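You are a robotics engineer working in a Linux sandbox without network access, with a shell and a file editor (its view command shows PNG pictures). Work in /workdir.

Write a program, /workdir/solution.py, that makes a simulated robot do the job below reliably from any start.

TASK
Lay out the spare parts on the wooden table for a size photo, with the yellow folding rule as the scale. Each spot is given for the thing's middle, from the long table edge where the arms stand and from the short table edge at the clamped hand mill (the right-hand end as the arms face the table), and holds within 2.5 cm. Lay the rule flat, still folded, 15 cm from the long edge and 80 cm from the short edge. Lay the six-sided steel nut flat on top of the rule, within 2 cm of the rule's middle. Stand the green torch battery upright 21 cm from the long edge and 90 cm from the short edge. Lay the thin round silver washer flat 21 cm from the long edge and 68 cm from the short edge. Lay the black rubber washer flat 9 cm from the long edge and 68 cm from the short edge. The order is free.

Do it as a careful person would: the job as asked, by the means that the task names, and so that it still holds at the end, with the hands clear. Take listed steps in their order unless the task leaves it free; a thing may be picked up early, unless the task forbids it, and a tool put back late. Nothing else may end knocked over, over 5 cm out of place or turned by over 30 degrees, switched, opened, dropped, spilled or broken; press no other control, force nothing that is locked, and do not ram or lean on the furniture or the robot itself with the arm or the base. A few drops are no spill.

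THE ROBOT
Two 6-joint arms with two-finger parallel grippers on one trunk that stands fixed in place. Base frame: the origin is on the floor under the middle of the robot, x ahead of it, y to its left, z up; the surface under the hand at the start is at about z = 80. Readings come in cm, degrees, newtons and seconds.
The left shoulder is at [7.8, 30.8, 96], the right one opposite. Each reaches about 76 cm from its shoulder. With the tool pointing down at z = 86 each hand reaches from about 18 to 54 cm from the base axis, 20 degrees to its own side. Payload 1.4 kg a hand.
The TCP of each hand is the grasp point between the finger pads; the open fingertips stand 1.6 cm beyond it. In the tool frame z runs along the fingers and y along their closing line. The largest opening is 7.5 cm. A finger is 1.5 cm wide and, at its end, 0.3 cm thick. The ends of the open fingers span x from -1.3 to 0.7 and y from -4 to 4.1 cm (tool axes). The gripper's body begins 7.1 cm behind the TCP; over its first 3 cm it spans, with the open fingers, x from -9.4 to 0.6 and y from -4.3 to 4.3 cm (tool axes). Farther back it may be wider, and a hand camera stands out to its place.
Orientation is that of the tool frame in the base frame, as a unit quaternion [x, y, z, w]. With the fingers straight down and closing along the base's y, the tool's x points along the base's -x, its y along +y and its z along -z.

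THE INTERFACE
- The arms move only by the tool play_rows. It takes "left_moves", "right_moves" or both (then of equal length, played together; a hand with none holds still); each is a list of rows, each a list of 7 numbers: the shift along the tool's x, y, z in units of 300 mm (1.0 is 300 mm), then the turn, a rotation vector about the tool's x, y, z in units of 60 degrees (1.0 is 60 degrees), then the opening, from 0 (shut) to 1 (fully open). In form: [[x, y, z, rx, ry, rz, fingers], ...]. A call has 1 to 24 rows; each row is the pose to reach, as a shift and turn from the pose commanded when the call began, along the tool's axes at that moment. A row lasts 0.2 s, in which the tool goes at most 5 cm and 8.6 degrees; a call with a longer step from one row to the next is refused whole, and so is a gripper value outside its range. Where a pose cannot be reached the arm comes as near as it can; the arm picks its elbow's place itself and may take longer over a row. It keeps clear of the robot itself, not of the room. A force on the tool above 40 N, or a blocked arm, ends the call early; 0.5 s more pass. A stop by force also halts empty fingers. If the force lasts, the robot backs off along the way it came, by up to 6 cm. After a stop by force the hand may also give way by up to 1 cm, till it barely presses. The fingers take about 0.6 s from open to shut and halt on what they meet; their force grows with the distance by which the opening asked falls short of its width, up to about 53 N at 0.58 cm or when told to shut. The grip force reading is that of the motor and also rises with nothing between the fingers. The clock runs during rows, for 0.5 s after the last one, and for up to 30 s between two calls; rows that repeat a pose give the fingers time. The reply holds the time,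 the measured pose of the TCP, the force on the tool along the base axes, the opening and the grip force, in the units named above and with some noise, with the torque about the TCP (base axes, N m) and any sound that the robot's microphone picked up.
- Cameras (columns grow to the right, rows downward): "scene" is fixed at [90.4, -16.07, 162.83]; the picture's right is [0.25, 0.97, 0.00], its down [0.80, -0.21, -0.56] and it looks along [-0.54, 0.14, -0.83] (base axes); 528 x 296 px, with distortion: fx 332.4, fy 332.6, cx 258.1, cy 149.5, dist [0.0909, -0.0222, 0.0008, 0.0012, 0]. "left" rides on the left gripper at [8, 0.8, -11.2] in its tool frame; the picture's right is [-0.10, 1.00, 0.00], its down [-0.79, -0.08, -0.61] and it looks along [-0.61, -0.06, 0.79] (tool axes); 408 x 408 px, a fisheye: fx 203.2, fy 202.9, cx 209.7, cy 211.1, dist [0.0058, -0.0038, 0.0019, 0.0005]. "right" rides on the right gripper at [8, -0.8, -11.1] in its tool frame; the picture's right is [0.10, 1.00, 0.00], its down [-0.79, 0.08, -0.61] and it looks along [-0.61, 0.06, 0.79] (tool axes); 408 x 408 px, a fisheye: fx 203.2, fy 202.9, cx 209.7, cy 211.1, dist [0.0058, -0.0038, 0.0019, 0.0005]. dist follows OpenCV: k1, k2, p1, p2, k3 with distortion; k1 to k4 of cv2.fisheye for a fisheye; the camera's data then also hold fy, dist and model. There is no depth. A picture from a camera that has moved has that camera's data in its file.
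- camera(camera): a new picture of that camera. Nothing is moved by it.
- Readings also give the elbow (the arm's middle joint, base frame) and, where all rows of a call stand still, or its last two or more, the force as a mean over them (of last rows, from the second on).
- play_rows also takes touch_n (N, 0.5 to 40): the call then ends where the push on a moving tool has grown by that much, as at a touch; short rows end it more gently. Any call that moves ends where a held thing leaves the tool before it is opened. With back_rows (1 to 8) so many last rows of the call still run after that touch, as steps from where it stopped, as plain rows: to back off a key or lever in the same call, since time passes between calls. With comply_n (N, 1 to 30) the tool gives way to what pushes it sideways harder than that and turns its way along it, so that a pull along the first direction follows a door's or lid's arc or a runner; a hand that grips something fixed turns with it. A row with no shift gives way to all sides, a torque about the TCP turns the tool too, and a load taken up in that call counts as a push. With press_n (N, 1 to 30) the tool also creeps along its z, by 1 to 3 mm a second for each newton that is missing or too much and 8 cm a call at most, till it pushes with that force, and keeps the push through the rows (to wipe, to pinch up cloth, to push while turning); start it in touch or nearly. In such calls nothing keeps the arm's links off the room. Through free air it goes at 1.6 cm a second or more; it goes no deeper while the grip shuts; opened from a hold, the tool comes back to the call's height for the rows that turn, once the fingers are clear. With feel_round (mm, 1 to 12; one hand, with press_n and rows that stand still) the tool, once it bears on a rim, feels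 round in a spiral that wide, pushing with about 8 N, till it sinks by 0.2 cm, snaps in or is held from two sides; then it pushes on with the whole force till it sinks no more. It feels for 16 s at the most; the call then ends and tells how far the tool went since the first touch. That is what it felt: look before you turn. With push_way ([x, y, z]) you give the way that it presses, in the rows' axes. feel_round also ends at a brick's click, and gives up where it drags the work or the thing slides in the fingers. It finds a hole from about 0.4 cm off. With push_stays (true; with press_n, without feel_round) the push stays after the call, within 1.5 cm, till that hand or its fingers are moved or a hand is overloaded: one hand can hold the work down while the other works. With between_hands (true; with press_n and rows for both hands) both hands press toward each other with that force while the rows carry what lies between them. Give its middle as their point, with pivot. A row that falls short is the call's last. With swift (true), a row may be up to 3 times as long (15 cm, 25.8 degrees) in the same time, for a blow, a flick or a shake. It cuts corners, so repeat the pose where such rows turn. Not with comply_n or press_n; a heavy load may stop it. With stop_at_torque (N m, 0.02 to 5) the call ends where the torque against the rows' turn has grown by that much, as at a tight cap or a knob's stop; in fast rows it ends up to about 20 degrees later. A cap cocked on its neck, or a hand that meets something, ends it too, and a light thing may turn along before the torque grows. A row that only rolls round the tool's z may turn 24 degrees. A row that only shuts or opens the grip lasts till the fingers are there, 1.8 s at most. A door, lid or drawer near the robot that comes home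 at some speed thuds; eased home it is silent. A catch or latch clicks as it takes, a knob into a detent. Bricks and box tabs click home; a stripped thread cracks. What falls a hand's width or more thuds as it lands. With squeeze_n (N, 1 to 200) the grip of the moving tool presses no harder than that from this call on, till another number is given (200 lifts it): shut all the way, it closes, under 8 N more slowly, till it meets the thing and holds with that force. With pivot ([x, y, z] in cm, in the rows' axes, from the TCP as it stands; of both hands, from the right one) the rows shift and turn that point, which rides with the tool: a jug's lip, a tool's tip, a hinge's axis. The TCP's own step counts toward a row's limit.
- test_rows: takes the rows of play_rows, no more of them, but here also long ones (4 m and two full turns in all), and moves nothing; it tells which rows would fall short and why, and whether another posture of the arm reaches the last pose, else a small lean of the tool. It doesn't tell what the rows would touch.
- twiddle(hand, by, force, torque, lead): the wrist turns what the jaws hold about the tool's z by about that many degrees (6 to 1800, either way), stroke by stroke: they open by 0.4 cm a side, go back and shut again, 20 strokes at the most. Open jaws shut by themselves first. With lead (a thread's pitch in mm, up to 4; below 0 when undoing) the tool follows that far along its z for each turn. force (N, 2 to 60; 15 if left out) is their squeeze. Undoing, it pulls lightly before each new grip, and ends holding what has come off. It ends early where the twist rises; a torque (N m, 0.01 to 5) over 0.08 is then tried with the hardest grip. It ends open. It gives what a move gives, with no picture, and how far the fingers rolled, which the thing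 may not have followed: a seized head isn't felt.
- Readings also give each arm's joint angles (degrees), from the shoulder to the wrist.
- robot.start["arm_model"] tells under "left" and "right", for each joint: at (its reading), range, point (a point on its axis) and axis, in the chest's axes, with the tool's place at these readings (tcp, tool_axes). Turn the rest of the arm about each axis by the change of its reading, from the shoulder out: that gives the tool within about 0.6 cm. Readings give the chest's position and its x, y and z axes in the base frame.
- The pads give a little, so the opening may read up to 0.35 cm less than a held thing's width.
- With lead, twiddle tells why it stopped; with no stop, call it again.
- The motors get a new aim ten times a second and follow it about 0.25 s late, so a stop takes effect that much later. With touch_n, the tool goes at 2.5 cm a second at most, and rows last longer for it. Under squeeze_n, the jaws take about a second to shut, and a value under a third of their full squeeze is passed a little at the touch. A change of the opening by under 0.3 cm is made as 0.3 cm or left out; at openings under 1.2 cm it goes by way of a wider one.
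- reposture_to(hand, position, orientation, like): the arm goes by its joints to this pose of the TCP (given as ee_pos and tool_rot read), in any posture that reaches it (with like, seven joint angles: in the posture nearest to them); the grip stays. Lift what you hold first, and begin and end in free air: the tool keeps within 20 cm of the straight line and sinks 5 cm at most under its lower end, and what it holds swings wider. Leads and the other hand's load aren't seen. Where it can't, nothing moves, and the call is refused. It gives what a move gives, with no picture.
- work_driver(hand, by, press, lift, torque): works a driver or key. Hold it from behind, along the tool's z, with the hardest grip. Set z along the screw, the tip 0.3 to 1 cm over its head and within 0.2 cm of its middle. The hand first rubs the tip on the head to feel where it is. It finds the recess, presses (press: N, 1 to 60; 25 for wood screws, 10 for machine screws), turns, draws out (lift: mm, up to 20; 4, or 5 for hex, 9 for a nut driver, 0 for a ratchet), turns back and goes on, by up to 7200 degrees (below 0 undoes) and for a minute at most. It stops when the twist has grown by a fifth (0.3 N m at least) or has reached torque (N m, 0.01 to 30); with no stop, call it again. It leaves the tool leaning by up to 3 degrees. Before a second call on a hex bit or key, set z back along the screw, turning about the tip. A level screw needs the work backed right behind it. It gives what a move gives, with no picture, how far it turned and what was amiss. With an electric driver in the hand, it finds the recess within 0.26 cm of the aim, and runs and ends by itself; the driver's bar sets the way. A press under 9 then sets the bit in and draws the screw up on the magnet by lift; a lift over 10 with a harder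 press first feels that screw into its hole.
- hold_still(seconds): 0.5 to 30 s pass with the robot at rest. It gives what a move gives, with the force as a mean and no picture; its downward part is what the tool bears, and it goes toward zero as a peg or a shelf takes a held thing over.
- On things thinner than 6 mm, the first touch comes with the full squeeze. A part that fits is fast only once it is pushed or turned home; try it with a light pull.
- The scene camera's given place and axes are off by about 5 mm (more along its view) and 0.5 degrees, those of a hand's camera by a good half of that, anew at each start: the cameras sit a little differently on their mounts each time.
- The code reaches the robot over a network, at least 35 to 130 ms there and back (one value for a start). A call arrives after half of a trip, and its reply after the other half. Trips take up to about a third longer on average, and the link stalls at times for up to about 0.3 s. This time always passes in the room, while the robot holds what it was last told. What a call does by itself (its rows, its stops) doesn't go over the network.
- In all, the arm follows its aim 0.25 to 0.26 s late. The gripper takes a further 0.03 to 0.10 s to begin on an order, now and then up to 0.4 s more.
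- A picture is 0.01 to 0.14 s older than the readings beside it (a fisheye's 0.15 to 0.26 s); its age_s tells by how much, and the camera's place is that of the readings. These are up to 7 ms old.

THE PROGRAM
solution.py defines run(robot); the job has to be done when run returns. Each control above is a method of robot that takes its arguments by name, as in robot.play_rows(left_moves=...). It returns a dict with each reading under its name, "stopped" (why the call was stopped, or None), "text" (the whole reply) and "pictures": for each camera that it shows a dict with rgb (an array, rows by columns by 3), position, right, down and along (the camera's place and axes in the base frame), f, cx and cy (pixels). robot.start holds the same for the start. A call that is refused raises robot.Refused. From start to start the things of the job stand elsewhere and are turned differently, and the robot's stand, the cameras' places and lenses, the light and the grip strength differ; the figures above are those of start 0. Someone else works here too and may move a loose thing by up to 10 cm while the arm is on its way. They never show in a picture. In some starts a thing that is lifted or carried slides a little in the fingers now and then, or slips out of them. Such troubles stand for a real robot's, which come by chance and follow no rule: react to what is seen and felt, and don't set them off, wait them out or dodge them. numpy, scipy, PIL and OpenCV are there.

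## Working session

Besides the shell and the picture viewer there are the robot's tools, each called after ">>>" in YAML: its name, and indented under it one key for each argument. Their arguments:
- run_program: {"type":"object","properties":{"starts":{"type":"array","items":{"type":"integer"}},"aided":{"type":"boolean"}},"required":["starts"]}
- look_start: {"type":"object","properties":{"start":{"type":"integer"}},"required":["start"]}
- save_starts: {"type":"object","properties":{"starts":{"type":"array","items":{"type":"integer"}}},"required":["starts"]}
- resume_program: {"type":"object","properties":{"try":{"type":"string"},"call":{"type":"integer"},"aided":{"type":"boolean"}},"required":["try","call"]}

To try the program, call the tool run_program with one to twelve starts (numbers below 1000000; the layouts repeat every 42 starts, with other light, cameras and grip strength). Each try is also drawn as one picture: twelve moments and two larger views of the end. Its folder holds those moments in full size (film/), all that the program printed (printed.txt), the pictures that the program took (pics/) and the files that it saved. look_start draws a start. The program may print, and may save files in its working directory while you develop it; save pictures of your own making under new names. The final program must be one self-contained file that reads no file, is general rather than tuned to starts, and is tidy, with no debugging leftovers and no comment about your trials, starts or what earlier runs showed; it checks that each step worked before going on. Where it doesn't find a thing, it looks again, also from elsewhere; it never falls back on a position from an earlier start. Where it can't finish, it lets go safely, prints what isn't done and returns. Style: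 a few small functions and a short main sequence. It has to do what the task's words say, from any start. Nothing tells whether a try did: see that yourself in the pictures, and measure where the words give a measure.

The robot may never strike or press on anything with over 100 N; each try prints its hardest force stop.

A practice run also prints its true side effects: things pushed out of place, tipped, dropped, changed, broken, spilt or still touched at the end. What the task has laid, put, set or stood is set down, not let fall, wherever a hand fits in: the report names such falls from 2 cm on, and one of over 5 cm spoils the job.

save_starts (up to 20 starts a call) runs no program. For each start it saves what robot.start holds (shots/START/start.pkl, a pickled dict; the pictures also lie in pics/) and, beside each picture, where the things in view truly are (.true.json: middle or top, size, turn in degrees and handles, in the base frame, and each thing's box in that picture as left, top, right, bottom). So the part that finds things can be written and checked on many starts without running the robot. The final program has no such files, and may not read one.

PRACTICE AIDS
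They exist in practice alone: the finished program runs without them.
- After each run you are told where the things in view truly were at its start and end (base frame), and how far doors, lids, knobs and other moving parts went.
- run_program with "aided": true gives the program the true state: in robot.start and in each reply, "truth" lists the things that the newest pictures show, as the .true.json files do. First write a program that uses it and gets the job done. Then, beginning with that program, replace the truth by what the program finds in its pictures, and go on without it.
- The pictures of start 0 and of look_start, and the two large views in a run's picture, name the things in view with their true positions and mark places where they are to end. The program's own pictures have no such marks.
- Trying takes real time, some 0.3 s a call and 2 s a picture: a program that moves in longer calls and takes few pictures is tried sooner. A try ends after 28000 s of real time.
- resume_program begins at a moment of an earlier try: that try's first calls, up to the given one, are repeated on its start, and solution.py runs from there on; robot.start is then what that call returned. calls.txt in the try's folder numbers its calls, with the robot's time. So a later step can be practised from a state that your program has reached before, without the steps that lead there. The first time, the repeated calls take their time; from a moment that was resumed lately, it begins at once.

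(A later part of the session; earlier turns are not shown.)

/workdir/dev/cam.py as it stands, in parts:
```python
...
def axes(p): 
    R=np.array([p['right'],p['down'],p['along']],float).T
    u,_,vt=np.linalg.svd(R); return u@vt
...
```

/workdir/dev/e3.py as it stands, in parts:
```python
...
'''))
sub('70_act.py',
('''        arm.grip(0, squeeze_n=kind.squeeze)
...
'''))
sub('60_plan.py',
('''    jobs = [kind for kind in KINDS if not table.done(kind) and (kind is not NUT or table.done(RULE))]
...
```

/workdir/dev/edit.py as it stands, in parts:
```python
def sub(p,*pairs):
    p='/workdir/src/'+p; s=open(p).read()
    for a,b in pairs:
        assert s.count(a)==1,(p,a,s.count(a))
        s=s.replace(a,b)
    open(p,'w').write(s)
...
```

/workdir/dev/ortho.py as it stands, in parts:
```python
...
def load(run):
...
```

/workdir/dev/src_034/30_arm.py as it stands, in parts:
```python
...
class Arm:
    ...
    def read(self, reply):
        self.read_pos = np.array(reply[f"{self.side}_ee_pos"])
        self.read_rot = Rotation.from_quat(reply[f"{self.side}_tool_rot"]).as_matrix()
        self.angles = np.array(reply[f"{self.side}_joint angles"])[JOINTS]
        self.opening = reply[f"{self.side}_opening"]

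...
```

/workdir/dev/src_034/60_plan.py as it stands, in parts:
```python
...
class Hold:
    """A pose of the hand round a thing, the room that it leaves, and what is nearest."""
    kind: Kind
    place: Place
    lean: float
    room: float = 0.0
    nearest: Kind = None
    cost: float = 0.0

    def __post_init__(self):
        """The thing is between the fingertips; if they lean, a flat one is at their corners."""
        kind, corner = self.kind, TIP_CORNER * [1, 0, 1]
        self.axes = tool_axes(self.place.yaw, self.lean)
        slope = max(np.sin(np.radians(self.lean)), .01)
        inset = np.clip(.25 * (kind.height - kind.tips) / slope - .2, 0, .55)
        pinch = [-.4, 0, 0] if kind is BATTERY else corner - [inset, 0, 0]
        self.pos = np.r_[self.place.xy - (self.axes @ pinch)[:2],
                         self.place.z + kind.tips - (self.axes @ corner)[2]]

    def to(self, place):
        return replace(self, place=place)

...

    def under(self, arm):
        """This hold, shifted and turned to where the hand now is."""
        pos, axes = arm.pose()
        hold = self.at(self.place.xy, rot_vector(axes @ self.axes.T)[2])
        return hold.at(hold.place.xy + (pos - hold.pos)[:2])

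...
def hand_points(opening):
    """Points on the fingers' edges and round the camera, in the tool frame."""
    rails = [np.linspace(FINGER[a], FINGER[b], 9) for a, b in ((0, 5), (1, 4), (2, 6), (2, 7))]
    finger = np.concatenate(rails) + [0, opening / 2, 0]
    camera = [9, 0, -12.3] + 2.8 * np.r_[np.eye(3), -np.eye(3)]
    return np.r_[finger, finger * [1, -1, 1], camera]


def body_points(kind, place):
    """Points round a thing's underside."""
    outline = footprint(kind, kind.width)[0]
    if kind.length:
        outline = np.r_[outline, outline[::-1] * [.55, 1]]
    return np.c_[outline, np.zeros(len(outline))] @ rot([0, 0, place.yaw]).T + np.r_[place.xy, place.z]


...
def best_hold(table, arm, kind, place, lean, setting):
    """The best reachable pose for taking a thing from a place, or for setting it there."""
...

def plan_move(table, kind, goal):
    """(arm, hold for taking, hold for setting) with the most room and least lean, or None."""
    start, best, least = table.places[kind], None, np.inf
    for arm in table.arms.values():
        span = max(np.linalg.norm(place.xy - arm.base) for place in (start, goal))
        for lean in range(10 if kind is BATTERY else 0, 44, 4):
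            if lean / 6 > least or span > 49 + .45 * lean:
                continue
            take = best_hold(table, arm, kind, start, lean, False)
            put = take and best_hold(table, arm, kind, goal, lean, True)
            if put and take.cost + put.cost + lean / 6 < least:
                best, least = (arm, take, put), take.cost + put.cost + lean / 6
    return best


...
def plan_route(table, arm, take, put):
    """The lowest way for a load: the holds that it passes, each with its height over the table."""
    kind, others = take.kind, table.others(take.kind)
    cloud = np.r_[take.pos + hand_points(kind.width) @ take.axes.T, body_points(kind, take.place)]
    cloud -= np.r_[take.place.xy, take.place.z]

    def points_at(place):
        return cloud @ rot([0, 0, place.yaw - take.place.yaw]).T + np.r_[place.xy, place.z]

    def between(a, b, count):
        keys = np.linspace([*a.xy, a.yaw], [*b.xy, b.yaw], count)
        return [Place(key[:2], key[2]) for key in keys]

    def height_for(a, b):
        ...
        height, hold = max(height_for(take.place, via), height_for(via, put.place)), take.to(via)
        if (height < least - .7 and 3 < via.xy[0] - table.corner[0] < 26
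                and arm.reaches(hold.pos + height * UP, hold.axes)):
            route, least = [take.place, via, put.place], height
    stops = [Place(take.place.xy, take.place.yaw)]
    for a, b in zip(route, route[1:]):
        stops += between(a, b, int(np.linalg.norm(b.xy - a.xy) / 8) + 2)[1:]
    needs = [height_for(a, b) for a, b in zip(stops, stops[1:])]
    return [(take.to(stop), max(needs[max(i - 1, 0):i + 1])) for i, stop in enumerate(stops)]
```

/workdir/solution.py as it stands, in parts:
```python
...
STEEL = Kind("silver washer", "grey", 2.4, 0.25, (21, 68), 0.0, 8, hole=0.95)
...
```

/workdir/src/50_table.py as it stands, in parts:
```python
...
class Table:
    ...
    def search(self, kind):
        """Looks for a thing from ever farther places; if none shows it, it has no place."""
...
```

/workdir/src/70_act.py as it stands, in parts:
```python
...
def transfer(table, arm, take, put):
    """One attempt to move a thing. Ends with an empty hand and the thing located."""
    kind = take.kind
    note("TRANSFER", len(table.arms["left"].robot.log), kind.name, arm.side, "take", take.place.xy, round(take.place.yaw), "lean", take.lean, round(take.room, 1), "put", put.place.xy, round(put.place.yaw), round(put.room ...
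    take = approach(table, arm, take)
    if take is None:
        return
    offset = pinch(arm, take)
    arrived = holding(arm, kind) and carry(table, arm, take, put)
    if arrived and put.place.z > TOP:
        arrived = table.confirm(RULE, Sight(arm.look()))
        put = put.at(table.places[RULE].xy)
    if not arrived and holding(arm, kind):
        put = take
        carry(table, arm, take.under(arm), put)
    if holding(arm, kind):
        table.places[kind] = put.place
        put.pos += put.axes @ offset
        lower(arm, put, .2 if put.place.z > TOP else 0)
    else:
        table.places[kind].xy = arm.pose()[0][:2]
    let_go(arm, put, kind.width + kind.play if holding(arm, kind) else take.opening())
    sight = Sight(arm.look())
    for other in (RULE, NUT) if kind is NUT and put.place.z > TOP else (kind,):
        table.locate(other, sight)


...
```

```bash
cd /workdir/dev; python3 events.py 036 | cut -c1-260; grep OVERVIEW ../runs/036*/notes.txt; grep -v "grain" ../runs/036_start135/notes.txt | cut -c1-180 | awk '/TRANSFER .* silver/{f=1} f' | head -22
```

```text
036_start105 269 OK  [0.6 0.3 0.1 0.1 0.4] fan 0.1 | 162:moved torch battery [-8.5 -2.5  0. ] tilt 0 | 201:slide steel washer [ 0.5 -0.4  0.8] tilt 1 open 2.31 | 204:slide steel washer [-0.5  0.1 -0.5] tilt 0 open 2.31
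036_start109 188 OK  [0.5 0.6 0.2 0.2 0.4] fan 0.1 | 80:slide steel washer [ 1.5 -0.3  0.9] tilt 2 open 2.23 | 81:slide steel washer [-1.   0.  -0.5] tilt 1 open 2.23 | 161:slide large nut [-0.2 -0.9  0.2] tilt 0 open 1.62
036_start133 184 OK  [0.5 0.4 0.2 0.2 0.5] fan 0.0 | 104:slide folding rule [-0.4  0.7  0.1] tilt 0 open 1.57
036_start134 219 OK  [0.2 0.3 0.6 0.4 0.5] fan 0.3 | 49:moved tap washer [5.5 1.5 0. ] tilt 0 | 73:slide steel washer [ 0.  -0.8  0.1] tilt 0 open 2.22 | 74:slide steel washer [ 0.6 -0.2  0.3] tilt 1 open 2.22 | 98:slide folding rule [-0.4  0.6  0.5] tilt 0 op
036_start135 195 OK  [0.3 0.7 1.4 0.4 0.3] fan 0.1 | 142:slide torch battery [-0.1  0.7  0.2] tilt 1 open 3.11
036_start136 189 OK  [0.4 0.3 0.9 0.4 0.2] fan 0.1 | 108:slide folding rule [-0.4  0.6  0.4] tilt 1 open 1.54 | 163:slide large nut [-0.5 -0.8  0.1] tilt 0 open 1.65
036_start137 190 OK  [0.4 1.4 0.8 0.5 0.3] fan 0.2 | 105:slide folding rule [-0.2  0.8  0.3] tilt 1 open 1.57
036_start138 239 OK  [0.5 1.  0.2 0.1 0.6] fan 0.0 | 81:STOP  the held thing left the too | 81:slide steel washer [ 4.  -1.3 -0.1] tilt 0 open 0.0 | 107:STOP  the held thing left the too | 107:slide steel washer [ 2.1 -0.9  0.7] tilt 0 open 0.0
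../runs/036_start105/notes.txt:OVERVIEW 163 120.54492
../runs/036_start105/notes.txt:OVERVIEW 184 1.4056435
../runs/036_start105/notes.txt:OVERVIEW 231 1.6668396
../runs/036_start105/notes.txt:OVERVIEW 268 1.7726059
../runs/036_start109/notes.txt:OVERVIEW 187 3.2211456
../runs/036_start133/notes.txt:OVERVIEW 183 4.1166534
../runs/036_start134/notes.txt:OVERVIEW 181 5.4814224
../runs/036_start134/notes.txt:OVERVIEW 218 4.533394
../runs/036_start135/notes.txt:OVERVIEW 194 3.6290283
../runs/036_start136/notes.txt:OVERVIEW 188 2.4897614
../runs/036_start137/notes.txt:OVERVIEW 189 2.6870728
../runs/036_start138/notes.txt:OVERVIEW 238 3.9279404
TRANSFER 65 silver washer right take [ 41.94 -29.87] 0 lean 20 6.1 put [ 56.19 -10.1 ] 22 6.8
confirm 69 silver washer [(array([ 41.87, -29.81]), 0, 2.0, 0.0)] [1.72 3.17 3.29 2.24 2.66 3.19 2.77 0.64]
confirm 72 silver washer [(array([ 41.83, -29.85]), 0, 2.0, 0.0)] [1.52 2.8  3.23 2.46 3.29 2.74 0.01 0.07]
  lower 1.2 [-0.14 -0.06  1.11] 
  lower 0.45 [-0.26 -0.04  0.29] 
  lower -0.8 [-0.37 -0.09 -0.09] 
  gripped 2.2 [ 0.55 -0.06 -0.06]
  lifted 1.5 4 2.2 
  carried 1.5 2.2 [-0.01 -0.09  0.03] 
  carried 1.5 2.2 [-0.1  -0.03  0.15] 
  carried 1.5 2.2 [-0.04 -0.02  0.16] 
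  carried 1.5 2.2 [ 0.13 -0.1   0.25] 
  lower 1.2 [-0.02 -0.15  1.41] 
  lower 0.45 [-0.06 -0.13  0.4 ] 
  lower 0 [ 0.3  -0.06  0.16] 
  let go [ 0.31 -0.04  0.23]
confirm 90 silver washer [(array([56.81, -9.38]), 0, -1.41, 0.0)] [-0.33  3.59  1.37 -1.16 -2.01 -1.02  3.9   0.35]
SEARCH silver washer [ 56.19 -10.1 ]
  pick silver washer [(26.4, 2, 57.0, -10.0), (-2.2, 1, 73.0, -34.0), (-2.4, 2, 71.0, -33.0)]
  found Place(xy=array([57.51, -9.75]), yaw=0.0, z=80.0, score=np.float32(1.195441), spread=0.0) 2
TRANSFER 98 folding rule left take [50.1  17.77] -30 lean 12 8.6 put [50.19  1.9 ] 0 7.5
confirm 102 folding rule [(array([49.95, 17.92]), 150, 3.0, 0.0)] 
```

```bash
cd /workdir/dev; cat > t_margin.py <<'E'
import sys,glob,pickle,re,numpy as np
np.set_printoptions(suppress=True,precision=2,linewidth=200)
N={'folding rule':('folding rule',(15,80)),'battery':('torch battery',(21,90)),'silver washer':('steel washer',(21,68)),'rubber washer':('tap washer',(9,68))}
out={k:[] for k in N}
for d in sorted(sum([glob.glob(f'/workdir/runs/{a}*') for a in sys.argv[1:]],[])):
    log=pickle.load(open(d+'/log.pkl','rb')); allt={}
    for n,kw,r in log: allt.update({t['name']:t for t in r.get('truth',[])})
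    del log
    tb=allt['work table']['centre']; corner=np.array([tb[0]-42.5,tb[1]-80])
    txt=open(d+'/notes.txt').read()
    c=np.array(re.search(r'survey \[\s*(\S+)\s+(\S+?)\s*\]',txt).groups(),float)
    for k,(t,g) in N.items():
        m=[l for l in txt.split('\n') if l.startswith('confirm') and k in l and 'array' in l][-1]
        c_=re.findall(r'array\(\[\s*(\S+?)\s*,\s*(\S+?)\s*\]\), \S+, (\S+),',m); xy=np.array(max(c_,key=lambda a:float(a[2]))[:2],float)
        out[k].append(np.r_[xy-c-g, np.array(allt[t]['centre'][:2])-corner-g])
for k,v in out.items():
    v=np.array(v); e=v[:,2:]-v[:,:2]
    print(k,len(v),'measured mean',v[:,:2].mean(0),'true mean',v[:,2:].mean(0),'true-measured mean',e.mean(0),'sd',e.std(0),'max',np.linalg.norm(e,axis=1).max().round(2),'max true',np.linalg.norm(v[:,2:],axis=1).max().round(2))
E
python3 t_margin.py 031 032 034 035 036
```

```text
folding rule 48 measured mean [0.41 0.11] true mean [0.24 0.11] true-measured mean [-0.17  0.  ] sd [0.15 0.17] max 0.57 max true 0.67
battery 48 measured mean [-0.36  0.15] true mean [-0.57  0.33] true-measured mean [-0.21  0.18] sd [0.18 0.18] max 0.78 max true 1.36
silver washer 48 measured mean [ 0.27 -0.09] true mean [0.25 0.09] true-measured mean [-0.02  0.18] sd [0.09 0.16] max 0.47 max true 1.53
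rubber washer 48 measured mean [ 0.04 -0.02] true mean [0.17 0.05] true-measured mean [0.13 0.07] sd [0.07 0.16] max 0.48 max true 0.71
```

```bash
cd /workdir/dev; cat > t_slips.py <<'E'
import sys,glob,re,numpy as np,collections
rows=[]
for d in sorted(sum([glob.glob(f'/workdir/runs/{a}*') for a in sys.argv[2:]],[])):
    try: txt=open(d+'/notes.txt').read()
    except Exception: continue
    for b in txt.split('TRANSFER')[1:]:
        h=b.split('\n')[0]
        if sys.argv[1] not in h or 'gripped' not in b: continue
        lean=int(re.search(r'lean (\d+)',h).group(1)); g=re.search(r'gripped (\S+) \[(.*?)\]',b)
        op=float(g.group(1)); off=np.array(g.group(2).split(),float)
        b=b.split('let go')[0]
        res='miss' if op<1.2 else 'slip' if 'left the tool' in b or re.search(r'(carried \S+|lifted \S+ \d+) 0\.\d',b) else 'ok'
        rows.append((d.split('/')[-1],int(h.split()[0]),lean,op,off,res,b.count('carried')))
t=collections.defaultdict(collections.Counter)
for r in rows: t[r[2]][r[5]]+=1
for k in sorted(t): print(k,dict(t[k]))
for r in rows:
    if r[5]!='ok': print(r)
E
python3 t_slips.py silver 030 031 032 033 034 035 036; for k in rubber rule battery nut; do echo $k; python3 t_slips.py $k 030 031 032 033 034 035 036 | grep "^("; done
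```

```text
0 {'ok': 21, 'slip': 1}
4 {'ok': 5}
8 {'ok': 3}
12 {'ok': 12, 'slip': 8}
16 {'ok': 13, 'miss': 6, 'slip': 3}
20 {'ok': 2}
28 {'ok': 7, 'slip': 2}
('030_start62', 78, 12, 2.21, array([ 0.02, -0.06, -0.04]), 'slip', 1)
('030_start62', 106, 12, 2.22, array([ 0.09, -0.12,  0.  ]), 'slip', 0)
('030_start73', 41, 0, 2.23, array([-0.12,  0.  ,  0.03]), 'slip', 2)
('031_start85', 132, 16, 0.0, array([ 0.41, -0.17, -0.06]), 'miss', 0)
('031_start87', 66, 16, 0.0, array([ 0.42, -0.02, -0.15]), 'miss', 0)
('031_start87', 92, 16, 2.24, array([-0.13, -0.04, -0.17]), 'slip', 0)
('031_start87', 111, 16, 0.0, array([ 0.68,  0.02, -0.12]), 'miss', 0)
('031_start89', 100, 16, 0.0, array([0.4 , 0.41, 0.21]), 'miss', 0)
('032_start87', 65, 16, 0.0, array([-0.23,  0.07,  0.14]), 'miss', 0)
('032_start89', 64, 12, 2.1, array([-0.42,  0.06, -0.04]), 'slip', 0)
('032_start89', 83, 12, 2.23, array([ 0.74,  0.1 , -0.03]), 'slip', 3)
('032_start89', 111, 12, 2.23, array([-0.19,  0.12,  0.03]), 'slip', 1)
('033_start89', 64, 12, 2.08, array([-0.28,  0.03, -0.03]), 'slip', 0)
('035_start111', 66, 16, 2.22, array([-0.12, -0.07, -0.08]), 'slip', 3)
('035_start128', 130, 16, 2.2, array([ 0.06,  0.15, -0.1 ]), 'slip', 1)
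('035_start128', 169, 16, 0.0, array([0.12, 0.08, 0.21]), 'miss', 0)
('035_start131', 64, 12, 2.23, array([-0.32, -0.03, -0.  ]), 'slip', 3)
('035_start131', 86, 12, 2.23, array([-0.11,  0.03,  0.07]), 'slip', 0)
('036_start138', 65, 28, 2.22, array([ 0.42, -0.04,  0.04]), 'slip', 3)
('036_start138', 94, 28, 2.22, array([0.07, 0.1 , 0.08]), 'slip', 1)
rubber
rule
('030_start73', 88, 12, 1.57, array([-0.15, -0.09,  0.13]), 'slip', 0)
('031_start86', 41, 24, 1.56, array([-0.11, -0.  ,  0.02]), 'slip', 1)
battery
nut
('035_start126', 162, 32, 0.0, array([ 0.03, -0.03,  0.5 ]), 'miss', 0)
```

```bash
cd /workdir/dev; cp -r ../src src_036; python3 - <<'E'
from edit import sub
sub('60_plan.py',
('''    cost: float = 0.0

''','''    cost: float = 0.0
    tilt: float = 0.0       # how much more the fingers lean than they did when they closed

'''),
('''np.sin(np.radians(self.lean)), .01)''','''np.sin(np.radians(self.lean - self.tilt)), .01)'''),
('''    def under(self, arm):
''','''    def tilted(self, tilt):
        return replace(self, lean=self.lean + tilt, tilt=tilt)

    def under(self, arm):
'''),
('''def plan_move(table, kind, goal):
''','''def more_upright(table, arm, take, put):
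    """Leaning fingertips hold the thin washer badly: it is taken upright and travels tilted."""
    for lean in range(0, take.lean, 4):
        hold = best_hold(table, arm, take.kind, table.places[take.kind], lean, False)
        if hold and hold.cost < take.cost + 1:
            return arm, hold, replace(put, tilt=put.lean - lean)
    return arm, take, put


def plan_move(table, kind, goal):
'''),
('''                best, least = (arm, take, put), take.cost + put.cost + lean / 6
    return best
''','''                best, least = (arm, take, put), take.cost + put.cost + lean / 6
    return more_upright(table, *best) if best and kind is STEEL else best
'''),
('''    cloud = np.r_[take.pos + hand_points(kind.width) @ take.axes.T, body_points(kind, take.place)]
    cloud -= np.r_[take.place.xy, take.place.z]
''','''    hands = [hold.pos + hand_points(kind.width) @ hold.axes.T for hold in (take, take.tilted(put.tilt))]
    cloud = np.concatenate([*hands, body_points(kind, take.place)]) - np.r_[take.place.xy, take.place.z]
'''),
('''    return [(take.to(stop), max(needs[max(i - 1, 0):i + 1])) for i, stop in enumerate(stops)]
''','''    return [(take.to(stop).tilted(put.tilt * i / len(needs)), max(needs[max(i - 1, 0):i + 1]))
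            for i, stop in enumerate(stops)]
'''))
sub('70_act.py',
('''"put", put.place.xy, round(put.place.yaw), round(put.room, 1))''','''"put", put.place.xy, round(put.place.yaw), round(put.room, 1), "tilt", put.tilt)'''))
E
cd /workdir; sh dev/build.sh; python3 -m py_compile solution.py && echo ok; grep -n "def plan_route" -A45 solution.py | head -60
```

```text
ok
1107:def plan_route(table, arm, take, put):
1108-    """The lowest way for a load: the holds that it passes, each with its height over the table."""
1109-    kind, others = take.kind, table.others(take.kind)
1110-    hands = [hold.pos + hand_points(kind.width) @ hold.axes.T for hold in (take, take.tilted(put.tilt))]
1111-    cloud = np.concatenate([*hands, body_points(kind, take.place)]) - np.r_[take.place.xy, take.place.z]
1112-
1113-    def points_at(place):
1114-        return cloud @ rot([0, 0, place.yaw - take.place.yaw]).T + np.r_[place.xy, place.z]
1115-
1116-    def between(a, b, count):
1117-        keys = np.linspace([*a.xy, a.yaw], [*b.xy, b.yaw], count)
1118-        return [Place(key[:2], key[2]) for key in keys]
1119-
1120-    def height_for(a, b):
1121-        points = np.concatenate([points_at(place) for place in between(a, b, 20)])
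1122-        at_ends, height = np.r_[points_at(take.place), points_at(put.place)], 0.0
1123-        for other in others.items():
1124-            beside, above = gaps(at_ends, *other)
1125-            margin = np.clip(beside[above < -.05].min(initial=9) - .1, .1, 1.3)
1126-            beside, above = gaps(points, *other)
1127-            height = max(height, -above[beside < margin].min(initial=0))
1128-        return max(height + 1.5, 2.4 * (kind is RULE))    # a rule that slides mustn't be dragged
1129-
1130-    middle = (take.place.xy + put.place.xy) / 2
1131-    route, least = [take.place, put.place], height_for(take.place, put.place)
1132-    for radius, way, end in product((4, 8, 12), range(0, 360, 45), (take, put)):
1133-        if least < 3.4:
1134-            break
1135-        via = Place(middle + radius * heading(way), end.place.yaw)
1136-        height, hold = max(height_for(take.place, via), height_for(via, put.place)), take.to(via)
1137-        if (height < least - .7 and 3 < via.xy[0] - table.corner[0] < 26
1138-                and arm.reaches(hold.pos + height * UP, hold.axes)):
1139-            route, least = [take.place, via, put.place], height
1140-    stops = [Place(take.place.xy, take.place.yaw)]
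1141-    for a, b in zip(route, route[1:]):
1142-        stops += between(a, b, int(np.linalg.norm(b.xy - a.xy) / 8) + 2)[1:]
1143-    needs = [height_for(a, b) for a, b in zip(stops, stops[1:])]
1144-    return [(take.to(stop).tilted(put.tilt * i / len(needs)), max(needs[max(i - 1, 0):i + 1]))
1145-            for i, stop in enumerate(stops)]
1146-
1147-# ---------------------------------------------------------------- moving a thing
1148-
1149-def lower(arm, hold, last):
1150-    """Comes down gently till it is so far above a pose, or presses on; True if it got there."""
1151-    clear = max(last, 0)
1152-    steps = [(clear + 1.2, 5), (clear + .45, 1.5), (last, 1.5)]
```

>>> run_program:
  starts: [62,85,87,89,111,128,131,138]
  aided: true

```text
start 62: the program ran to its end; ended at 262 s after 186 calls; force stops 0; side effects: none; picture: runs/037_start62/film.png
truly, at the start (base frame, cm): folding rule middle [50.0, 8.0, 80.1], turned 150.0 degrees; work table middle [77.5, -8.0, 40.0], turned 90.0 degrees; large nut middle [48.5, -22.5, 80.4], turned 116.0 degrees; torch battery middle [44.3, 25.6, 83.0], turned -145.0 degrees; steel washer middle [53.0, -28.5, 80.1], turned 125.0 degrees; tap washer middle [46.0, -32.3, 80.2], turned 68.0 degrees; striped table cloth middle [55.9, 59.8, 80.1], its own corners [[71.3, 51.7, 80.1], [71.1, 52.5, 80.3], [41.3, 52.2, 80.2], [41.2, 52.4, 80.1]], 54% lying open; last rule leg middle [50.0, 8.0, 81.5], turned to 0.0 degrees (shut 0.0, open 180.0); fourth rule leg middle [50.0, 8.0, 81.2], turned to 0.0 degrees (shut 0.0, open 180.0); third rule leg middle [50.0, 8.0, 80.8], turned to -0.0 degrees (shut 0.0, open 180.0); second rule leg middle [50.0, 8.0, 80.5], turned to -0.0 degrees (shut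 0.0, open 180.0)
truly, at the end (base frame, cm): folding rule middle [49.6, -7.9, 80.1], turned 165.0 degrees; work table middle [77.5, -8.0, 40.0], turned 90.0 degrees; large nut middle [49.4, -8.0, 82.1], turned 67.0 degrees; torch battery middle [55.8, 2.4, 83.0], turned -178.0 degrees; steel washer middle [56.0, -20.2, 80.1], turned -171.0 degrees; tap washer middle [44.1, -20.2, 80.2], turned 114.0 degrees; last rule leg middle [49.6, -7.8, 81.5], turned to 0.0 degrees (shut 0.0, open 180.0); fourth rule leg middle [49.6, -7.8, 81.2], turned to 0.0 degrees (shut 0.0, open 180.0); third rule leg middle [49.6, -7.8, 80.8], turned to 0.0 degrees (shut 0.0, open 180.0); second rule leg middle [49.6, -7.9, 80.5], turned to 0.0 degrees (shut 0.0, open 180.0); striped table cloth middle [55.9, 59.8, 80.1], its own corners [[71.3, 51.7, 80.1], [71.1, 52.5, 80.3], [41.3, 52.2, 80.2], [41.2, 52.4, 80.1]], 54% lying open; yellow dishcloth middle [68.3, 28.9, 81.9], its own corners [[64.0, 18.9, 80.1], [71.6, 28.8, 80.1], [67.3, 38.8, 80.1], [73.2, 27.0, 83.5]], 37% lying open
truly, parts that move: last rule leg turns from 0 (shut) to 180 (open) degrees: 0 at the start, 0 to 0 on the way, 0 at the end; fourth rule leg turns from 0 (shut) to 180 (open) degrees: 0 at the start, 0 to 0 on the way, 0 at the end; third rule leg turns from 0 (shut) to 180 (open) degrees: -0 at the start, -0 to 0.1 on the way, 0 at the end; second rule leg turns from 0 (shut) to 180 (open) degrees: -0 at the start, -0 to 0.1 on the way, 0 at the end
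All five things are in place.

start 85: the program ran to its end; ended at 352 s after 257 calls; force stops 0; side effects: none; picture: runs/037_start85/film.png
truly, at the start (base frame, cm): folding rule middle [45.0, 8.0, 80.1], turned 150.0 degrees; work table middle [72.5, -8.0, 40.0], turned 90.0 degrees; large nut middle [53.7, -16.7, 80.4], turned -41.0 degrees; torch battery middle [52.5, 29.4, 83.0], turned 42.0 degrees; steel washer middle [57.0, -35.1, 80.1], turned 51.0 degrees; tap washer middle [43.6, -36.8, 80.2], turned 108.0 degrees; last rule leg middle [45.0, 8.0, 81.5], turned to 0.0 degrees (shut 0.0, open 180.0); fourth rule leg middle [45.0, 8.0, 81.2], turned to 0.0 degrees (shut 0.0, open 180.0); striped table cloth middle [50.9, 59.8, 80.1], its own corners [[66.3, 51.7, 80.1], [66.1, 52.5, 80.3], [36.3, 52.2, 80.2], [36.2, 52.4, 80.1]], 54% lying open; third rule leg middle [45.0, 8.0, 80.8], turned to -0.0 degrees (shut 0.0, open 180.0); second rule leg middle [45.0, 8.0, 80.5], turned to -0.0 degrees (shut 0.0, open 180.0); yellow dishcloth middle [63.3, 28.9, 81.9], its own corners [[59.0, 18.9, 80.1], [66.6, 28.8, 80.1], [62.3, 38.8, 80.1], [68.2, 27.0, 83.5]], 37% lying open; flat bread roll middle [68.9, -14.3, 82.3]
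truly, at the end (base frame, cm): folding rule middle [45.2, -8.0, 80.1], turned 180.0 degrees; work table middle [72.5, -8.0, 40.0], turned 90.0 degrees; large nut middle [44.7, -8.2, 82.1], turned 30.0 degrees; torch battery middle [50.3, 2.5, 83.0], turned 27.0 degrees; steel washer middle [51.4, -19.7, 80.1], turned 85.0 degrees; tap washer middle [39.1, -19.8, 80.2], turned 131.0 degrees; last rule leg middle [45.2, -8.0, 81.5], turned to 0.0 degrees (shut 0.0, open 180.0); fourth rule leg middle [45.2, -8.0, 81.2], turned to 0.0 degrees (shut 0.0, open 180.0); third rule leg middle [45.2, -8.0, 80.8], turned to 0.0 degrees (shut 0.0, open 180.0); second rule leg middle [45.2, -8.0, 80.5], turned to 0.0 degrees (shut 0.0, open 180.0); yellow dishcloth middle [63.3, 28.9, 81.9], its own corners [[59.0, 18.9, 80.1], [66.6, 28.8, 80.1], [62.3, 38.8, 80.1], [68.2, 27.0, 83.5]], 37% lying open; striped table cloth middle [50.9, 59.8, 80.1], its own corners [[66.3, 51.7, 80.1], [66.1, 52.5, 80.3], [36.3, 52.2, 80.2], [36.2, 52.4, 80.1]], 54% lying open; half lime middle [67.0, -38.0, 80.9], turned 90.0 degrees; half lime middle [67.0, -43.0, 80.9], turned 90.0 degrees
truly, parts that move: last rule leg turns from 0 (shut) to 180 (open) degrees: 0 at the start, 0 to 0 on the way, 0 at the end; fourth rule leg turns from 0 (shut) to 180 (open) degrees: 0 at the start, 0 to 0 on the way, 0 at the end; third rule leg turns from 0 (shut) to 180 (open) degrees: -0 at the start, -0 to -0 on the way, 0 at the end; second rule leg turns from 0 (shut) to 180 (open) degrees: -0 at the start, -0 to -0 on the way, 0 at the end; citrus press ram slides from 0 (shut) to 47 (open) mm: 0 at the start, 0 to 0 on the way, 0 at the end; lime squeezer handle turns from 0 (shut) to 115 (open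) degrees: -0 at the start, -0 to -0 on the way, -0 at the end
All five things are in place.

start 87: the program ran to its end; ended at 271 s after 189 calls; force stops 0; side effects: none; picture: runs/037_start87/film.png
truly, at the start (base frame, cm): folding rule middle [50.0, 18.0, 80.1], turned 150.0 degrees; work table middle [77.5, 2.0, 40.0], turned 90.0 degrees; large nut middle [54.2, -26.0, 80.4], turned 15.0 degrees; torch battery middle [42.1, 38.5, 83.0], turned -163.0 degrees; steel washer middle [48.4, -29.6, 80.1], turned -55.0 degrees; tap washer middle [39.8, -19.8, 80.2], turned 80.0 degrees; last rule leg middle [50.0, 18.0, 81.5], turned to 0.0 degrees (shut 0.0, open 180.0); fourth rule leg middle [50.0, 18.0, 81.2], turned to 0.0 degrees (shut 0.0, open 180.0); third rule leg middle [50.0, 18.0, 80.8], turned to -0.0 degrees (shut 0.0, open 180.0); second rule leg middle [50.0, 18.0, 80.5], turned to -0.0 degrees (shut 0.0, open 180.0); striped table cloth middle [55.9, 69.8, 80.1], its own corners [[71.3, 61.7, 80.1], [71.1, 62.5, 80.3], [41.3, 62.2, 80.2], [41.2, 62.4, 80.1]], 54% lying open
truly, at the end (base frame, cm): folding rule middle [50.2, 2.2, 80.1], turned 165.0 degrees; work table middle [77.5, 2.0, 40.0], turned 90.0 degrees; large nut middle [50.3, 2.4, 82.1], turned 6.0 degrees; torch battery middle [55.0, 12.3, 83.0], turned 163.0 degrees; steel washer middle [56.2, -9.7, 80.1], turned -34.0 degrees; tap washer middle [44.2, -10.0, 80.2], turned 96.0 degrees; water jug middle [50.7, -65.9, 88.5], turned -70.0 degrees; last rule leg middle [50.2, 2.4, 81.5], turned to 0.7 degrees (shut 0.0, open 180.0); fourth rule leg middle [50.2, 2.3, 81.2], turned to 0.0 degrees (shut 0.0, open 180.0); third rule leg middle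 [50.2, 2.3, 80.8], turned to 0.4 degrees (shut 0.0, open 180.0); second rule leg middle [50.2, 2.2, 80.5], turned to -0.0 degrees (shut 0.0, open 180.0); yellow dishcloth middle [68.3, 38.9, 81.9], its own corners [[64.0, 28.9, 80.1], [71.6, 38.8, 80.1], [67.3, 48.8, 80.1], [73.2, 37.0, 83.5]], 37% lying open
truly, parts that move: last rule leg turns from 0 (shut) to 180 (open) degrees: 0 at the start, 0 to 0.7 on the way, 0.7 at the end; fourth rule leg turns from 0 (shut) to 180 (open) degrees: 0 at the start, 0 to 0 on the way, 0 at the end; third rule leg turns from 0 (shut) to 180 (open) degrees: -0 at the start, -0 to 0.4 on the way, 0.4 at the end; second rule leg turns from 0 (shut) to 180 (open) degrees: -0 at the start, -0 to -0 on the way, -0 at the end
All five things are in place.

start 89: the program ran to its end; ended at 264 s after 188 calls; force stops 0; side effects: none; picture: runs/037_start89/film.png
truly, at the start (base frame, cm): folding rule middle [45.0, 18.0, 80.1], turned 150.0 degrees; work table middle [72.5, 2.0, 40.0], turned 90.0 degrees; large nut middle [57.8, -9.5, 80.4], turned 18.0 degrees; torch battery middle [52.3, 32.6, 83.0], turned 145.0 degrees; steel washer middle [33.8, -26.4, 80.1], turned 95.0 degrees; tap washer middle [36.5, -11.4, 80.2], turned -9.0 degrees; last rule leg middle [45.0, 18.0, 81.5], turned to 0.0 degrees (shut 0.0, open 180.0); fourth rule leg middle [45.0, 18.0, 81.2], turned to 0.0 degrees (shut 0.0, open 180.0); third rule leg middle [45.0, 18.0, 80.8], turned to -0.0 degrees (shut 0.0, open 180.0); second rule leg middle [45.0, 18.0, 80.5], turned to -0.0 degrees (shut 0.0, open 180.0); striped table cloth middle [50.9, 69.8, 80.1], its own corners [[66.3, 61.7, 80.1], [66.1, 62.5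, 80.3], [36.3, 62.2, 80.2], [36.2, 62.4, 80.1]], 54% lying open; yellow dishcloth middle [63.3, 38.9, 81.9], its own corners [[59.0, 28.9, 80.1], [66.6, 38.8, 80.1], [62.3, 48.8, 80.1], [68.2, 37.0, 83.5]], 37% lying open
truly, at the end (base frame, cm): folding rule middle [45.4, 2.2, 80.1], turned -180.0 degrees; work table middle [72.5, 2.0, 40.0], turned 90.0 degrees; large nut middle [45.1, 2.3, 82.1], turned -23.0 degrees; torch battery middle [50.5, 12.3, 83.0], turned 120.0 degrees; steel washer middle [51.0, -9.9, 80.1], turned 98.0 degrees; tap washer middle [39.2, -9.6, 80.2], turned -5.0 degrees; water jug middle [45.7, -65.9, 88.5], turned -70.0 degrees; yellow dishcloth middle [63.3, 38.9, 81.9], its own corners [[59.0, 28.9, 80.1], [66.6, 38.8, 80.1], [62.3, 48.8, 80.1], [68.2, 37.0, 83.5]], 37% lying open; last rule leg middle [45.4, 2.2, 81.5], turned to 0.0 degrees (shut 0.0, open 180.0); fourth rule leg middle [45.4, 2.2, 81.2], turned to 0.0 degrees (shut 0.0, open 180.0); third rule leg middle [45.4, 2.2, 80.8], turned to 0.0 degrees (shut 0.0, open 180.0); second rule leg middle [45.4, 2.2, 80.5], turned to -0.0 degrees (shut 0.0, open 180.0); spoon middle [65.0, -45.0, 80.3], turned -170.0 degrees; half lime middle [67.0, -33.0, 80.9], turned 90.0 degrees; half lime middle [67.0, -28.0, 80.9], turned 90.0 degrees
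truly, parts that move: last rule leg turns from 0 (shut) to 180 (open) degrees: 0 at the start, 0 to 0 on the way, 0 at the end; fourth rule leg turns from 0 (shut) to 180 (open) degrees: 0 at the start, 0 to 0 on the way, 0 at the end; third rule leg turns from 0 (shut) to 180 (open) degrees: -0 at the start, -0 to -0 on the way, 0 at the end; second rule leg turns from 0 (shut) to 180 (open) degrees: -0 at the start, -0 to -0 on the way, -0 at the end
All five things are in place.

start 111: the program ran to its end; ended at 257 s after 187 calls; force stops 0; side effects: none; picture: runs/037_start111/film.png
truly, at the start (base frame, cm): folding rule middle [50.0, 13.0, 80.1], turned 150.0 degrees; work table middle [77.5, -3.0, 40.0], turned 90.0 degrees; large nut middle [61.4, -22.6, 80.4], turned 89.0 degrees; torch battery middle [53.2, 26.6, 83.0], turned 14.0 degrees; steel washer middle [39.9, -30.6, 80.1], turned 22.0 degrees; tap washer middle [36.8, -34.7, 80.2], turned -5.0 degrees; striped table cloth middle [55.9, 64.8, 80.1], its own corners [[71.3, 56.7, 80.1], [71.1, 57.5, 80.3], [41.3, 57.2, 80.2], [41.2, 57.4, 80.1]], 54% lying open; last rule leg middle [50.0, 13.0, 81.5], turned to 0.0 degrees (shut 0.0, open 180.0); fourth rule leg middle [50.0, 13.0, 81.2], turned to 0.0 degrees (shut 0.0, open 180.0); third rule leg middle [50.0, 13.0, 80.8], turned to -0.0 degrees (shut 0.0, open 180.0); second rule leg middle [50.0, 13.0, 80.5], turned to -0.0 degrees (shut 0.0, open 180.0)
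truly, at the end (base frame, cm): folding rule middle [50.2, -2.7, 80.1], turned 180.0 degrees; work table middle [77.5, -3.0, 40.0], turned 90.0 degrees; large nut middle [49.8, -3.0, 82.1], turned 87.0 degrees; torch battery middle [55.2, 7.6, 83.0], turned -7.0 degrees; steel washer middle [56.2, -14.9, 80.1], turned 39.0 degrees; tap washer middle [44.1, -15.1, 80.2], turned 50.0 degrees; last rule leg middle [50.2, -2.9, 81.5], turned to 0.1 degrees (shut 0.0, open 180.0); fourth rule leg middle [50.2, -2.9, 81.2], turned to 0.0 degrees (shut 0.0, open 180.0); third rule leg middle [50.2, -2.9, 80.8], turned to 0.0 degrees (shut 0.0, open 180.0); second rule leg middle [50.2, -2.9, 80.5], turned to 1.3 degrees (shut 0.0, open 180.0); water jug middle [50.7, -70.9, 88.5], turned -70.0 degrees; yellow dishcloth middle [68.3, 33.9, 81.9], its own corners [[64.0, 23.9, 80.1], [71.6, 33.8, 80.1], [67.3, 43.8, 80.1], [73.2, 32.0, 83.5]], 37% lying open
truly, parts that move: last rule leg turns from 0 (shut) to 180 (open) degrees: 0 at the start, 0 to 0.1 on the way, 0.1 at the end; fourth rule leg turns from 0 (shut) to 180 (open) degrees: 0 at the start, 0 to 0 on the way, 0 at the end; third rule leg turns from 0 (shut) to 180 (open) degrees: -0 at the start, -0 to -0 on the way, 0 at the end; second rule leg turns from 0 (shut) to 180 (open) degrees: -0 at the start, -0 to 1.3 on the way, 1.3 at the end
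All five things are in place.

start 128: the program ran to its end; ended at 284 s after 209 calls; force stops 0; side effects: none; picture: runs/037_start128/film.png
truly, at the start (base frame, cm): folding rule middle [50.0, 13.0, 80.1], turned 150.0 degrees; work table middle [77.5, -3.0, 40.0], turned 90.0 degrees; large nut middle [60.3, -15.5, 80.4], turned -100.0 degrees; torch battery middle [52.8, 25.0, 83.0], turned 85.0 degrees; steel washer middle [43.7, -13.0, 80.1], turned -73.0 degrees; tap washer middle [52.1, -10.2, 80.2], turned 94.0 degrees; last rule leg middle [50.0, 13.0, 81.5], turned to 0.0 degrees (shut 0.0, open 180.0); fourth rule leg middle [50.0, 13.0, 81.2], turned to 0.0 degrees (shut 0.0, open 180.0); third rule leg middle [50.0, 13.0, 80.8], turned to -0.0 degrees (shut 0.0, open 180.0); second rule leg middle [50.0, 13.0, 80.5], turned to -0.0 degrees (shut 0.0, open 180.0); striped table cloth middle [55.9, 64.8, 80.1], its own corners [[71.3, 56.7, 80.1], [71.1, 57.5, 80.3], [41.3, 57.2, 80.2], [41.2, 57.4, 80.1]], 54% lying open
truly, at the end (base frame, cm): folding rule middle [50.2, -2.7, 80.1], turned 180.0 degrees; work table middle [77.5, -3.0, 40.0], turned 90.0 degrees; large nut middle [50.3, -2.8, 82.1], turned -117.0 degrees; torch battery middle [55.5, 7.6, 83.0], turned 71.0 degrees; steel washer middle [56.2, -14.5, 80.1], turned -82.0 degrees; tap washer middle [44.1, -14.6, 80.2], turned 94.0 degrees; last rule leg middle [50.2, -2.6, 81.5], turned to 0.1 degrees (shut 0.0, open 180.0); fourth rule leg middle [50.2, -2.7, 81.2], turned to 0.0 degrees (shut 0.0, open 180.0); third rule leg middle [50.2, -2.7, 80.8], turned to 0.0 degrees (shut 0.0, open 180.0); second rule leg middle [50.2, -2.7, 80.5],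 turned to 0.0 degrees (shut 0.0, open 180.0); yellow dishcloth middle [68.3, 33.9, 81.9], its own corners [[64.0, 23.9, 80.1], [71.6, 33.8, 80.1], [67.3, 43.8, 80.1], [73.2, 32.0, 83.5]], 37% lying open; water jug middle [50.7, -70.9, 88.5], turned -70.0 degrees
truly, parts that move: last rule leg turns from 0 (shut) to 180 (open) degrees: 0 at the start, 0 to 0.1 on the way, 0.1 at the end; fourth rule leg turns from 0 (shut) to 180 (open) degrees: 0 at the start, 0 to 0 on the way, 0 at the end; third rule leg turns from 0 (shut) to 180 (open) degrees: -0 at the start, -0 to -0 on the way, 0 at the end; second rule leg turns from 0 (shut) to 180 (open) degrees: -0 at the start, -0 to -0 on the way, 0 at the end
All five things are in place.

start 131: the program ran to its end; ended at 294 s after 222 calls; force stops 0; side effects: none; picture: runs/037_start131/film.png
truly, at the start (base frame, cm): folding rule middle [45.0, 18.0, 80.1], turned 150.0 degrees; work table middle [72.5, 2.0, 40.0], turned 90.0 degrees; large nut middle [57.8, -9.5, 80.4], turned 18.0 degrees; torch battery middle [52.3, 32.6, 83.0], turned 145.0 degrees; steel washer middle [33.8, -26.4, 80.1], turned 95.0 degrees; tap washer middle [36.5, -11.4, 80.2], turned -10.0 degrees; last rule leg middle [45.0, 18.0, 81.5], turned to 0.0 degrees (shut 0.0, open 180.0); fourth rule leg middle [45.0, 18.0, 81.2], turned to 0.0 degrees (shut 0.0, open 180.0); third rule leg middle [45.0, 18.0, 80.8], turned to -0.0 degrees (shut 0.0, open 180.0); second rule leg middle [45.0, 18.0, 80.5], turned to -0.0 degrees (shut 0.0, open 180.0); striped table cloth middle [50.9, 69.8, 80.1], its own corners [[66.4, 61.7, 80.1], [66.1, 62.5, 80.3], [36.3, 62.2, 80.2], [36.2, 62.4, 80.1]],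 54% lying open; yellow dishcloth middle [63.3, 38.9, 81.9], its own corners [[59.0, 28.9, 80.1], [66.6, 38.8, 80.1], [62.3, 48.8, 80.1], [68.2, 37.0, 83.5]], 37% lying open
truly, at the end (base frame, cm): folding rule middle [45.3, 2.3, 80.1], turned -180.0 degrees; work table middle [72.5, 2.0, 40.0], turned 90.0 degrees; large nut middle [44.9, 2.2, 82.1], turned -21.0 degrees; torch battery middle [50.7, 12.2, 83.0], turned 120.0 degrees; steel washer middle [51.4, -9.8, 80.1], turned 111.0 degrees; tap washer middle [39.2, -9.8, 80.2], turned -13.0 degrees; water jug middle [45.7, -66.0, 88.5], turned -70.0 degrees; yellow dishcloth middle [63.3, 38.9, 81.9], its own corners [[59.0, 28.9, 80.1], [66.6, 38.8, 80.1], [62.3, 48.8, 80.1], [68.2, 37.0, 83.5]], 37% lying open; last rule leg middle [45.3, 2.2, 81.5], turned to 0.0 degrees (shut 0.0, open 180.0); fourth rule leg middle [45.3, 2.2, 81.2], turned to 0.7 degrees (shut 0.0, open 180.0); third rule leg middle [45.3, 2.3, 80.8], turned to 0.0 degrees (shut 0.0, open 180.0); second rule leg middle [45.3, 2.3, 80.5], turned to 0.2 degrees (shut 0.0, open 180.0); spoon middle [65.0, -45.0, 80.3], turned -170.0 degrees; half lime middle [67.0, -33.0, 80.9], turned 90.0 degrees; half lime middle [67.0, -28.0, 80.9], turned 90.0 degrees
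truly, parts that move: last rule leg turns from 0 (shut) to 180 (open) degrees: 0 at the start, 0 to 0 on the way, 0 at the end; fourth rule leg turns from 0 (shut) to 180 (open) degrees: 0 at the start, 0 to 0.7 on the way, 0.7 at the end; third rule leg turns from 0 (shut) to 180 (open) degrees: -0 at the start, -0 to -0 on the way, 0 at the end; second rule leg turns from 0 (shut) to 180 (open) degrees: -0 at the start, -0 to 0.2 on the way, 0.2 at the end
All five things are in place.

start 138: the program ran to its end; ended at 279 s after 197 calls; force stops 0; side effects: none; picture: runs/037_start138/film.png
truly, at the start (base frame, cm): folding rule middle [55.0, 13.0, 80.1], turned 150.0 degrees; work table middle [82.5, -3.0, 40.0], turned 90.0 degrees; large nut middle [64.6, -22.0, 80.4], turned -82.0 degrees; torch battery middle [45.8, 30.8, 83.0], turned 130.0 degrees; steel washer middle [45.2, -29.8, 80.1], turned 175.0 degrees; tap washer middle [58.1, -19.2, 80.2], turned -75.0 degrees; striped table cloth middle [60.9, 64.8, 80.1], its own corners [[76.3, 56.7, 80.1], [76.1, 57.5, 80.3], [46.3, 57.2, 80.2], [46.2, 57.4, 80.1]], 54% lying open
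truly, at the end (base frame, cm): folding rule middle [55.0, -3.6, 80.1], turned 172.0 degrees; work table middle [82.5, -3.0, 40.0], turned 90.0 degrees; large nut middle [54.7, -3.8, 82.1], turned -90.0 degrees; torch battery middle [60.1, 7.0, 83.0], turned 114.0 degrees; steel washer middle [61.1, -15.2, 80.1], turned -168.0 degrees; tap washer middle [48.9, -15.2, 80.2], turned -66.0 degrees; last rule leg middle [55.0, -3.6, 81.5], turned to 0.0 degrees (shut 0.0, open 180.0); fourth rule leg middle [55.0, -3.6, 81.2], turned to 0.0 degrees (shut 0.0, open 180.0); third rule leg middle [55.0, -3.6, 80.8], turned to 0.0 degrees (shut 0.0, open 180.0)
truly, parts that move: last rule leg turns from 0 (shut) to 180 (open) degrees: 0 at the start, 0 to 0 on the way, 0 at the end; fourth rule leg turns from 0 (shut) to 180 (open) degrees: 0 at the start, 0 to 0 on the way, 0 at the end; third rule leg turns from 0 (shut) to 180 (open) degrees: -0 at the start, -0 to 0.1 on the way, 0 at the end; second rule leg turns from 0 (shut) to 180 (open) degrees: -0 at the start, -0 to 0.1 on the way, 0 at the end
All five things are in place.
```

```bash
cd /workdir/dev; python3 events.py 037 | cut -c1-330; python3 t_slips.py silver 037; grep -h "TRANSFER.*silver" ../runs/037*/notes.txt | cut -c1-150
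```

```text
037_start62 187 OK  [0.4 0.4 0.2 0.2 0.2] fan 0.0 | 107:slide folding rule [-0.1  0.6  0.6] tilt 1 open 1.57 | 130:slide torch battery [0.9 0.3 0.9] tilt 0 open 3.14 | 134:slide torch battery [0.6 0.5 0.2] tilt 1 open 3.14
037_start85 258 OK  [0.2 0.9 0.5 0.2 0.5] fan 0.0 | 161:moved torch battery [-4.7 -3.6  0. ] tilt 0 | 162:moved torch battery [-2.4 -1.9  0. ] tilt 0
037_start87 190 OK  [0.3 1.  0.4 0.2 0.2] fan 0.7 | 81:slide steel washer [ 0.3 -0.7  0.5] tilt 16 open 2.32 | 134:slide torch battery [ 0.2 -0.8  0. ] tilt 1 open 3.09 | 163:slide large nut [-0.2 -0.8  0.2] tilt 1 open 1.62
037_start89 189 OK  [0.4 0.6 0.1 0.4 0.3] fan 0.0 | 
037_start111 188 OK  [0.4 1.  0.2 0.1 0.5] fan 1.3 | 56:slide tap washer [-0.2 -0.7  0.2] tilt 2 open 1.74 | 81:slide steel washer [ 0.1 -0.7  0.3] tilt 10 open 2.29
037_start128 210 OK  [0.4 0.8 0.5 0.4 0.1] fan 0.1 | 
037_start131 223 OK  [0.4 0.4 0.4 0.3 0.4] fan 0.7 | 44:moved tap washer [-3.2 -5.5  0. ] tilt 0 | 170:MISS large nut
037_start138 198 OK  [0.6 0.9 0.2 0.2 0.4] fan 0.0 | 119:moved torch battery [ 4.6 -2.2  0. ] tilt 0
0 {'ok': 7}
16 {'ok': 1}
TRANSFER 66 silver washer right take [ 40.28 -30.49] -1 lean 0 9.0 put [ 56.59 -14.75] 17 4.7 tilt 16
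TRANSFER 137 silver washer right take [ 43.52 -12.95] 24 lean 0 3.8 put [ 55.98 -14.73] 17 2.3 tilt 16
TRANSFER 76 silver washer right take [ 34.2  -26.59] 7 lean 0 9.0 put [51.63 -9.94] 24 2.5 tilt 12
TRANSFER 65 silver washer right take [ 45.49 -30.29] 0 lean 0 9.0 put [ 61.48 -15.64] 15 3.9 tilt 28
TRANSFER 65 silver washer right take [ 53.24 -28.69] -43 lean 0 5.8 put [ 56.41 -20.37] 11 4.7 tilt 16
TRANSFER 183 silver washer right take [ 57.12 -35.12] -6 lean 16 9.0 put [ 51.26 -19.85] 13 6.4 tilt 0.0
TRANSFER 65 silver washer right take [ 48.53 -29.52] 1 lean 0 2.2 put [56.37 -9.73] 22 7.8 tilt 16
TRANSFER 64 silver washer right take [ 33.88 -26.31] 8 lean 0 9.0 put [51.32 -9.61] 24 2.5 tilt 12
```

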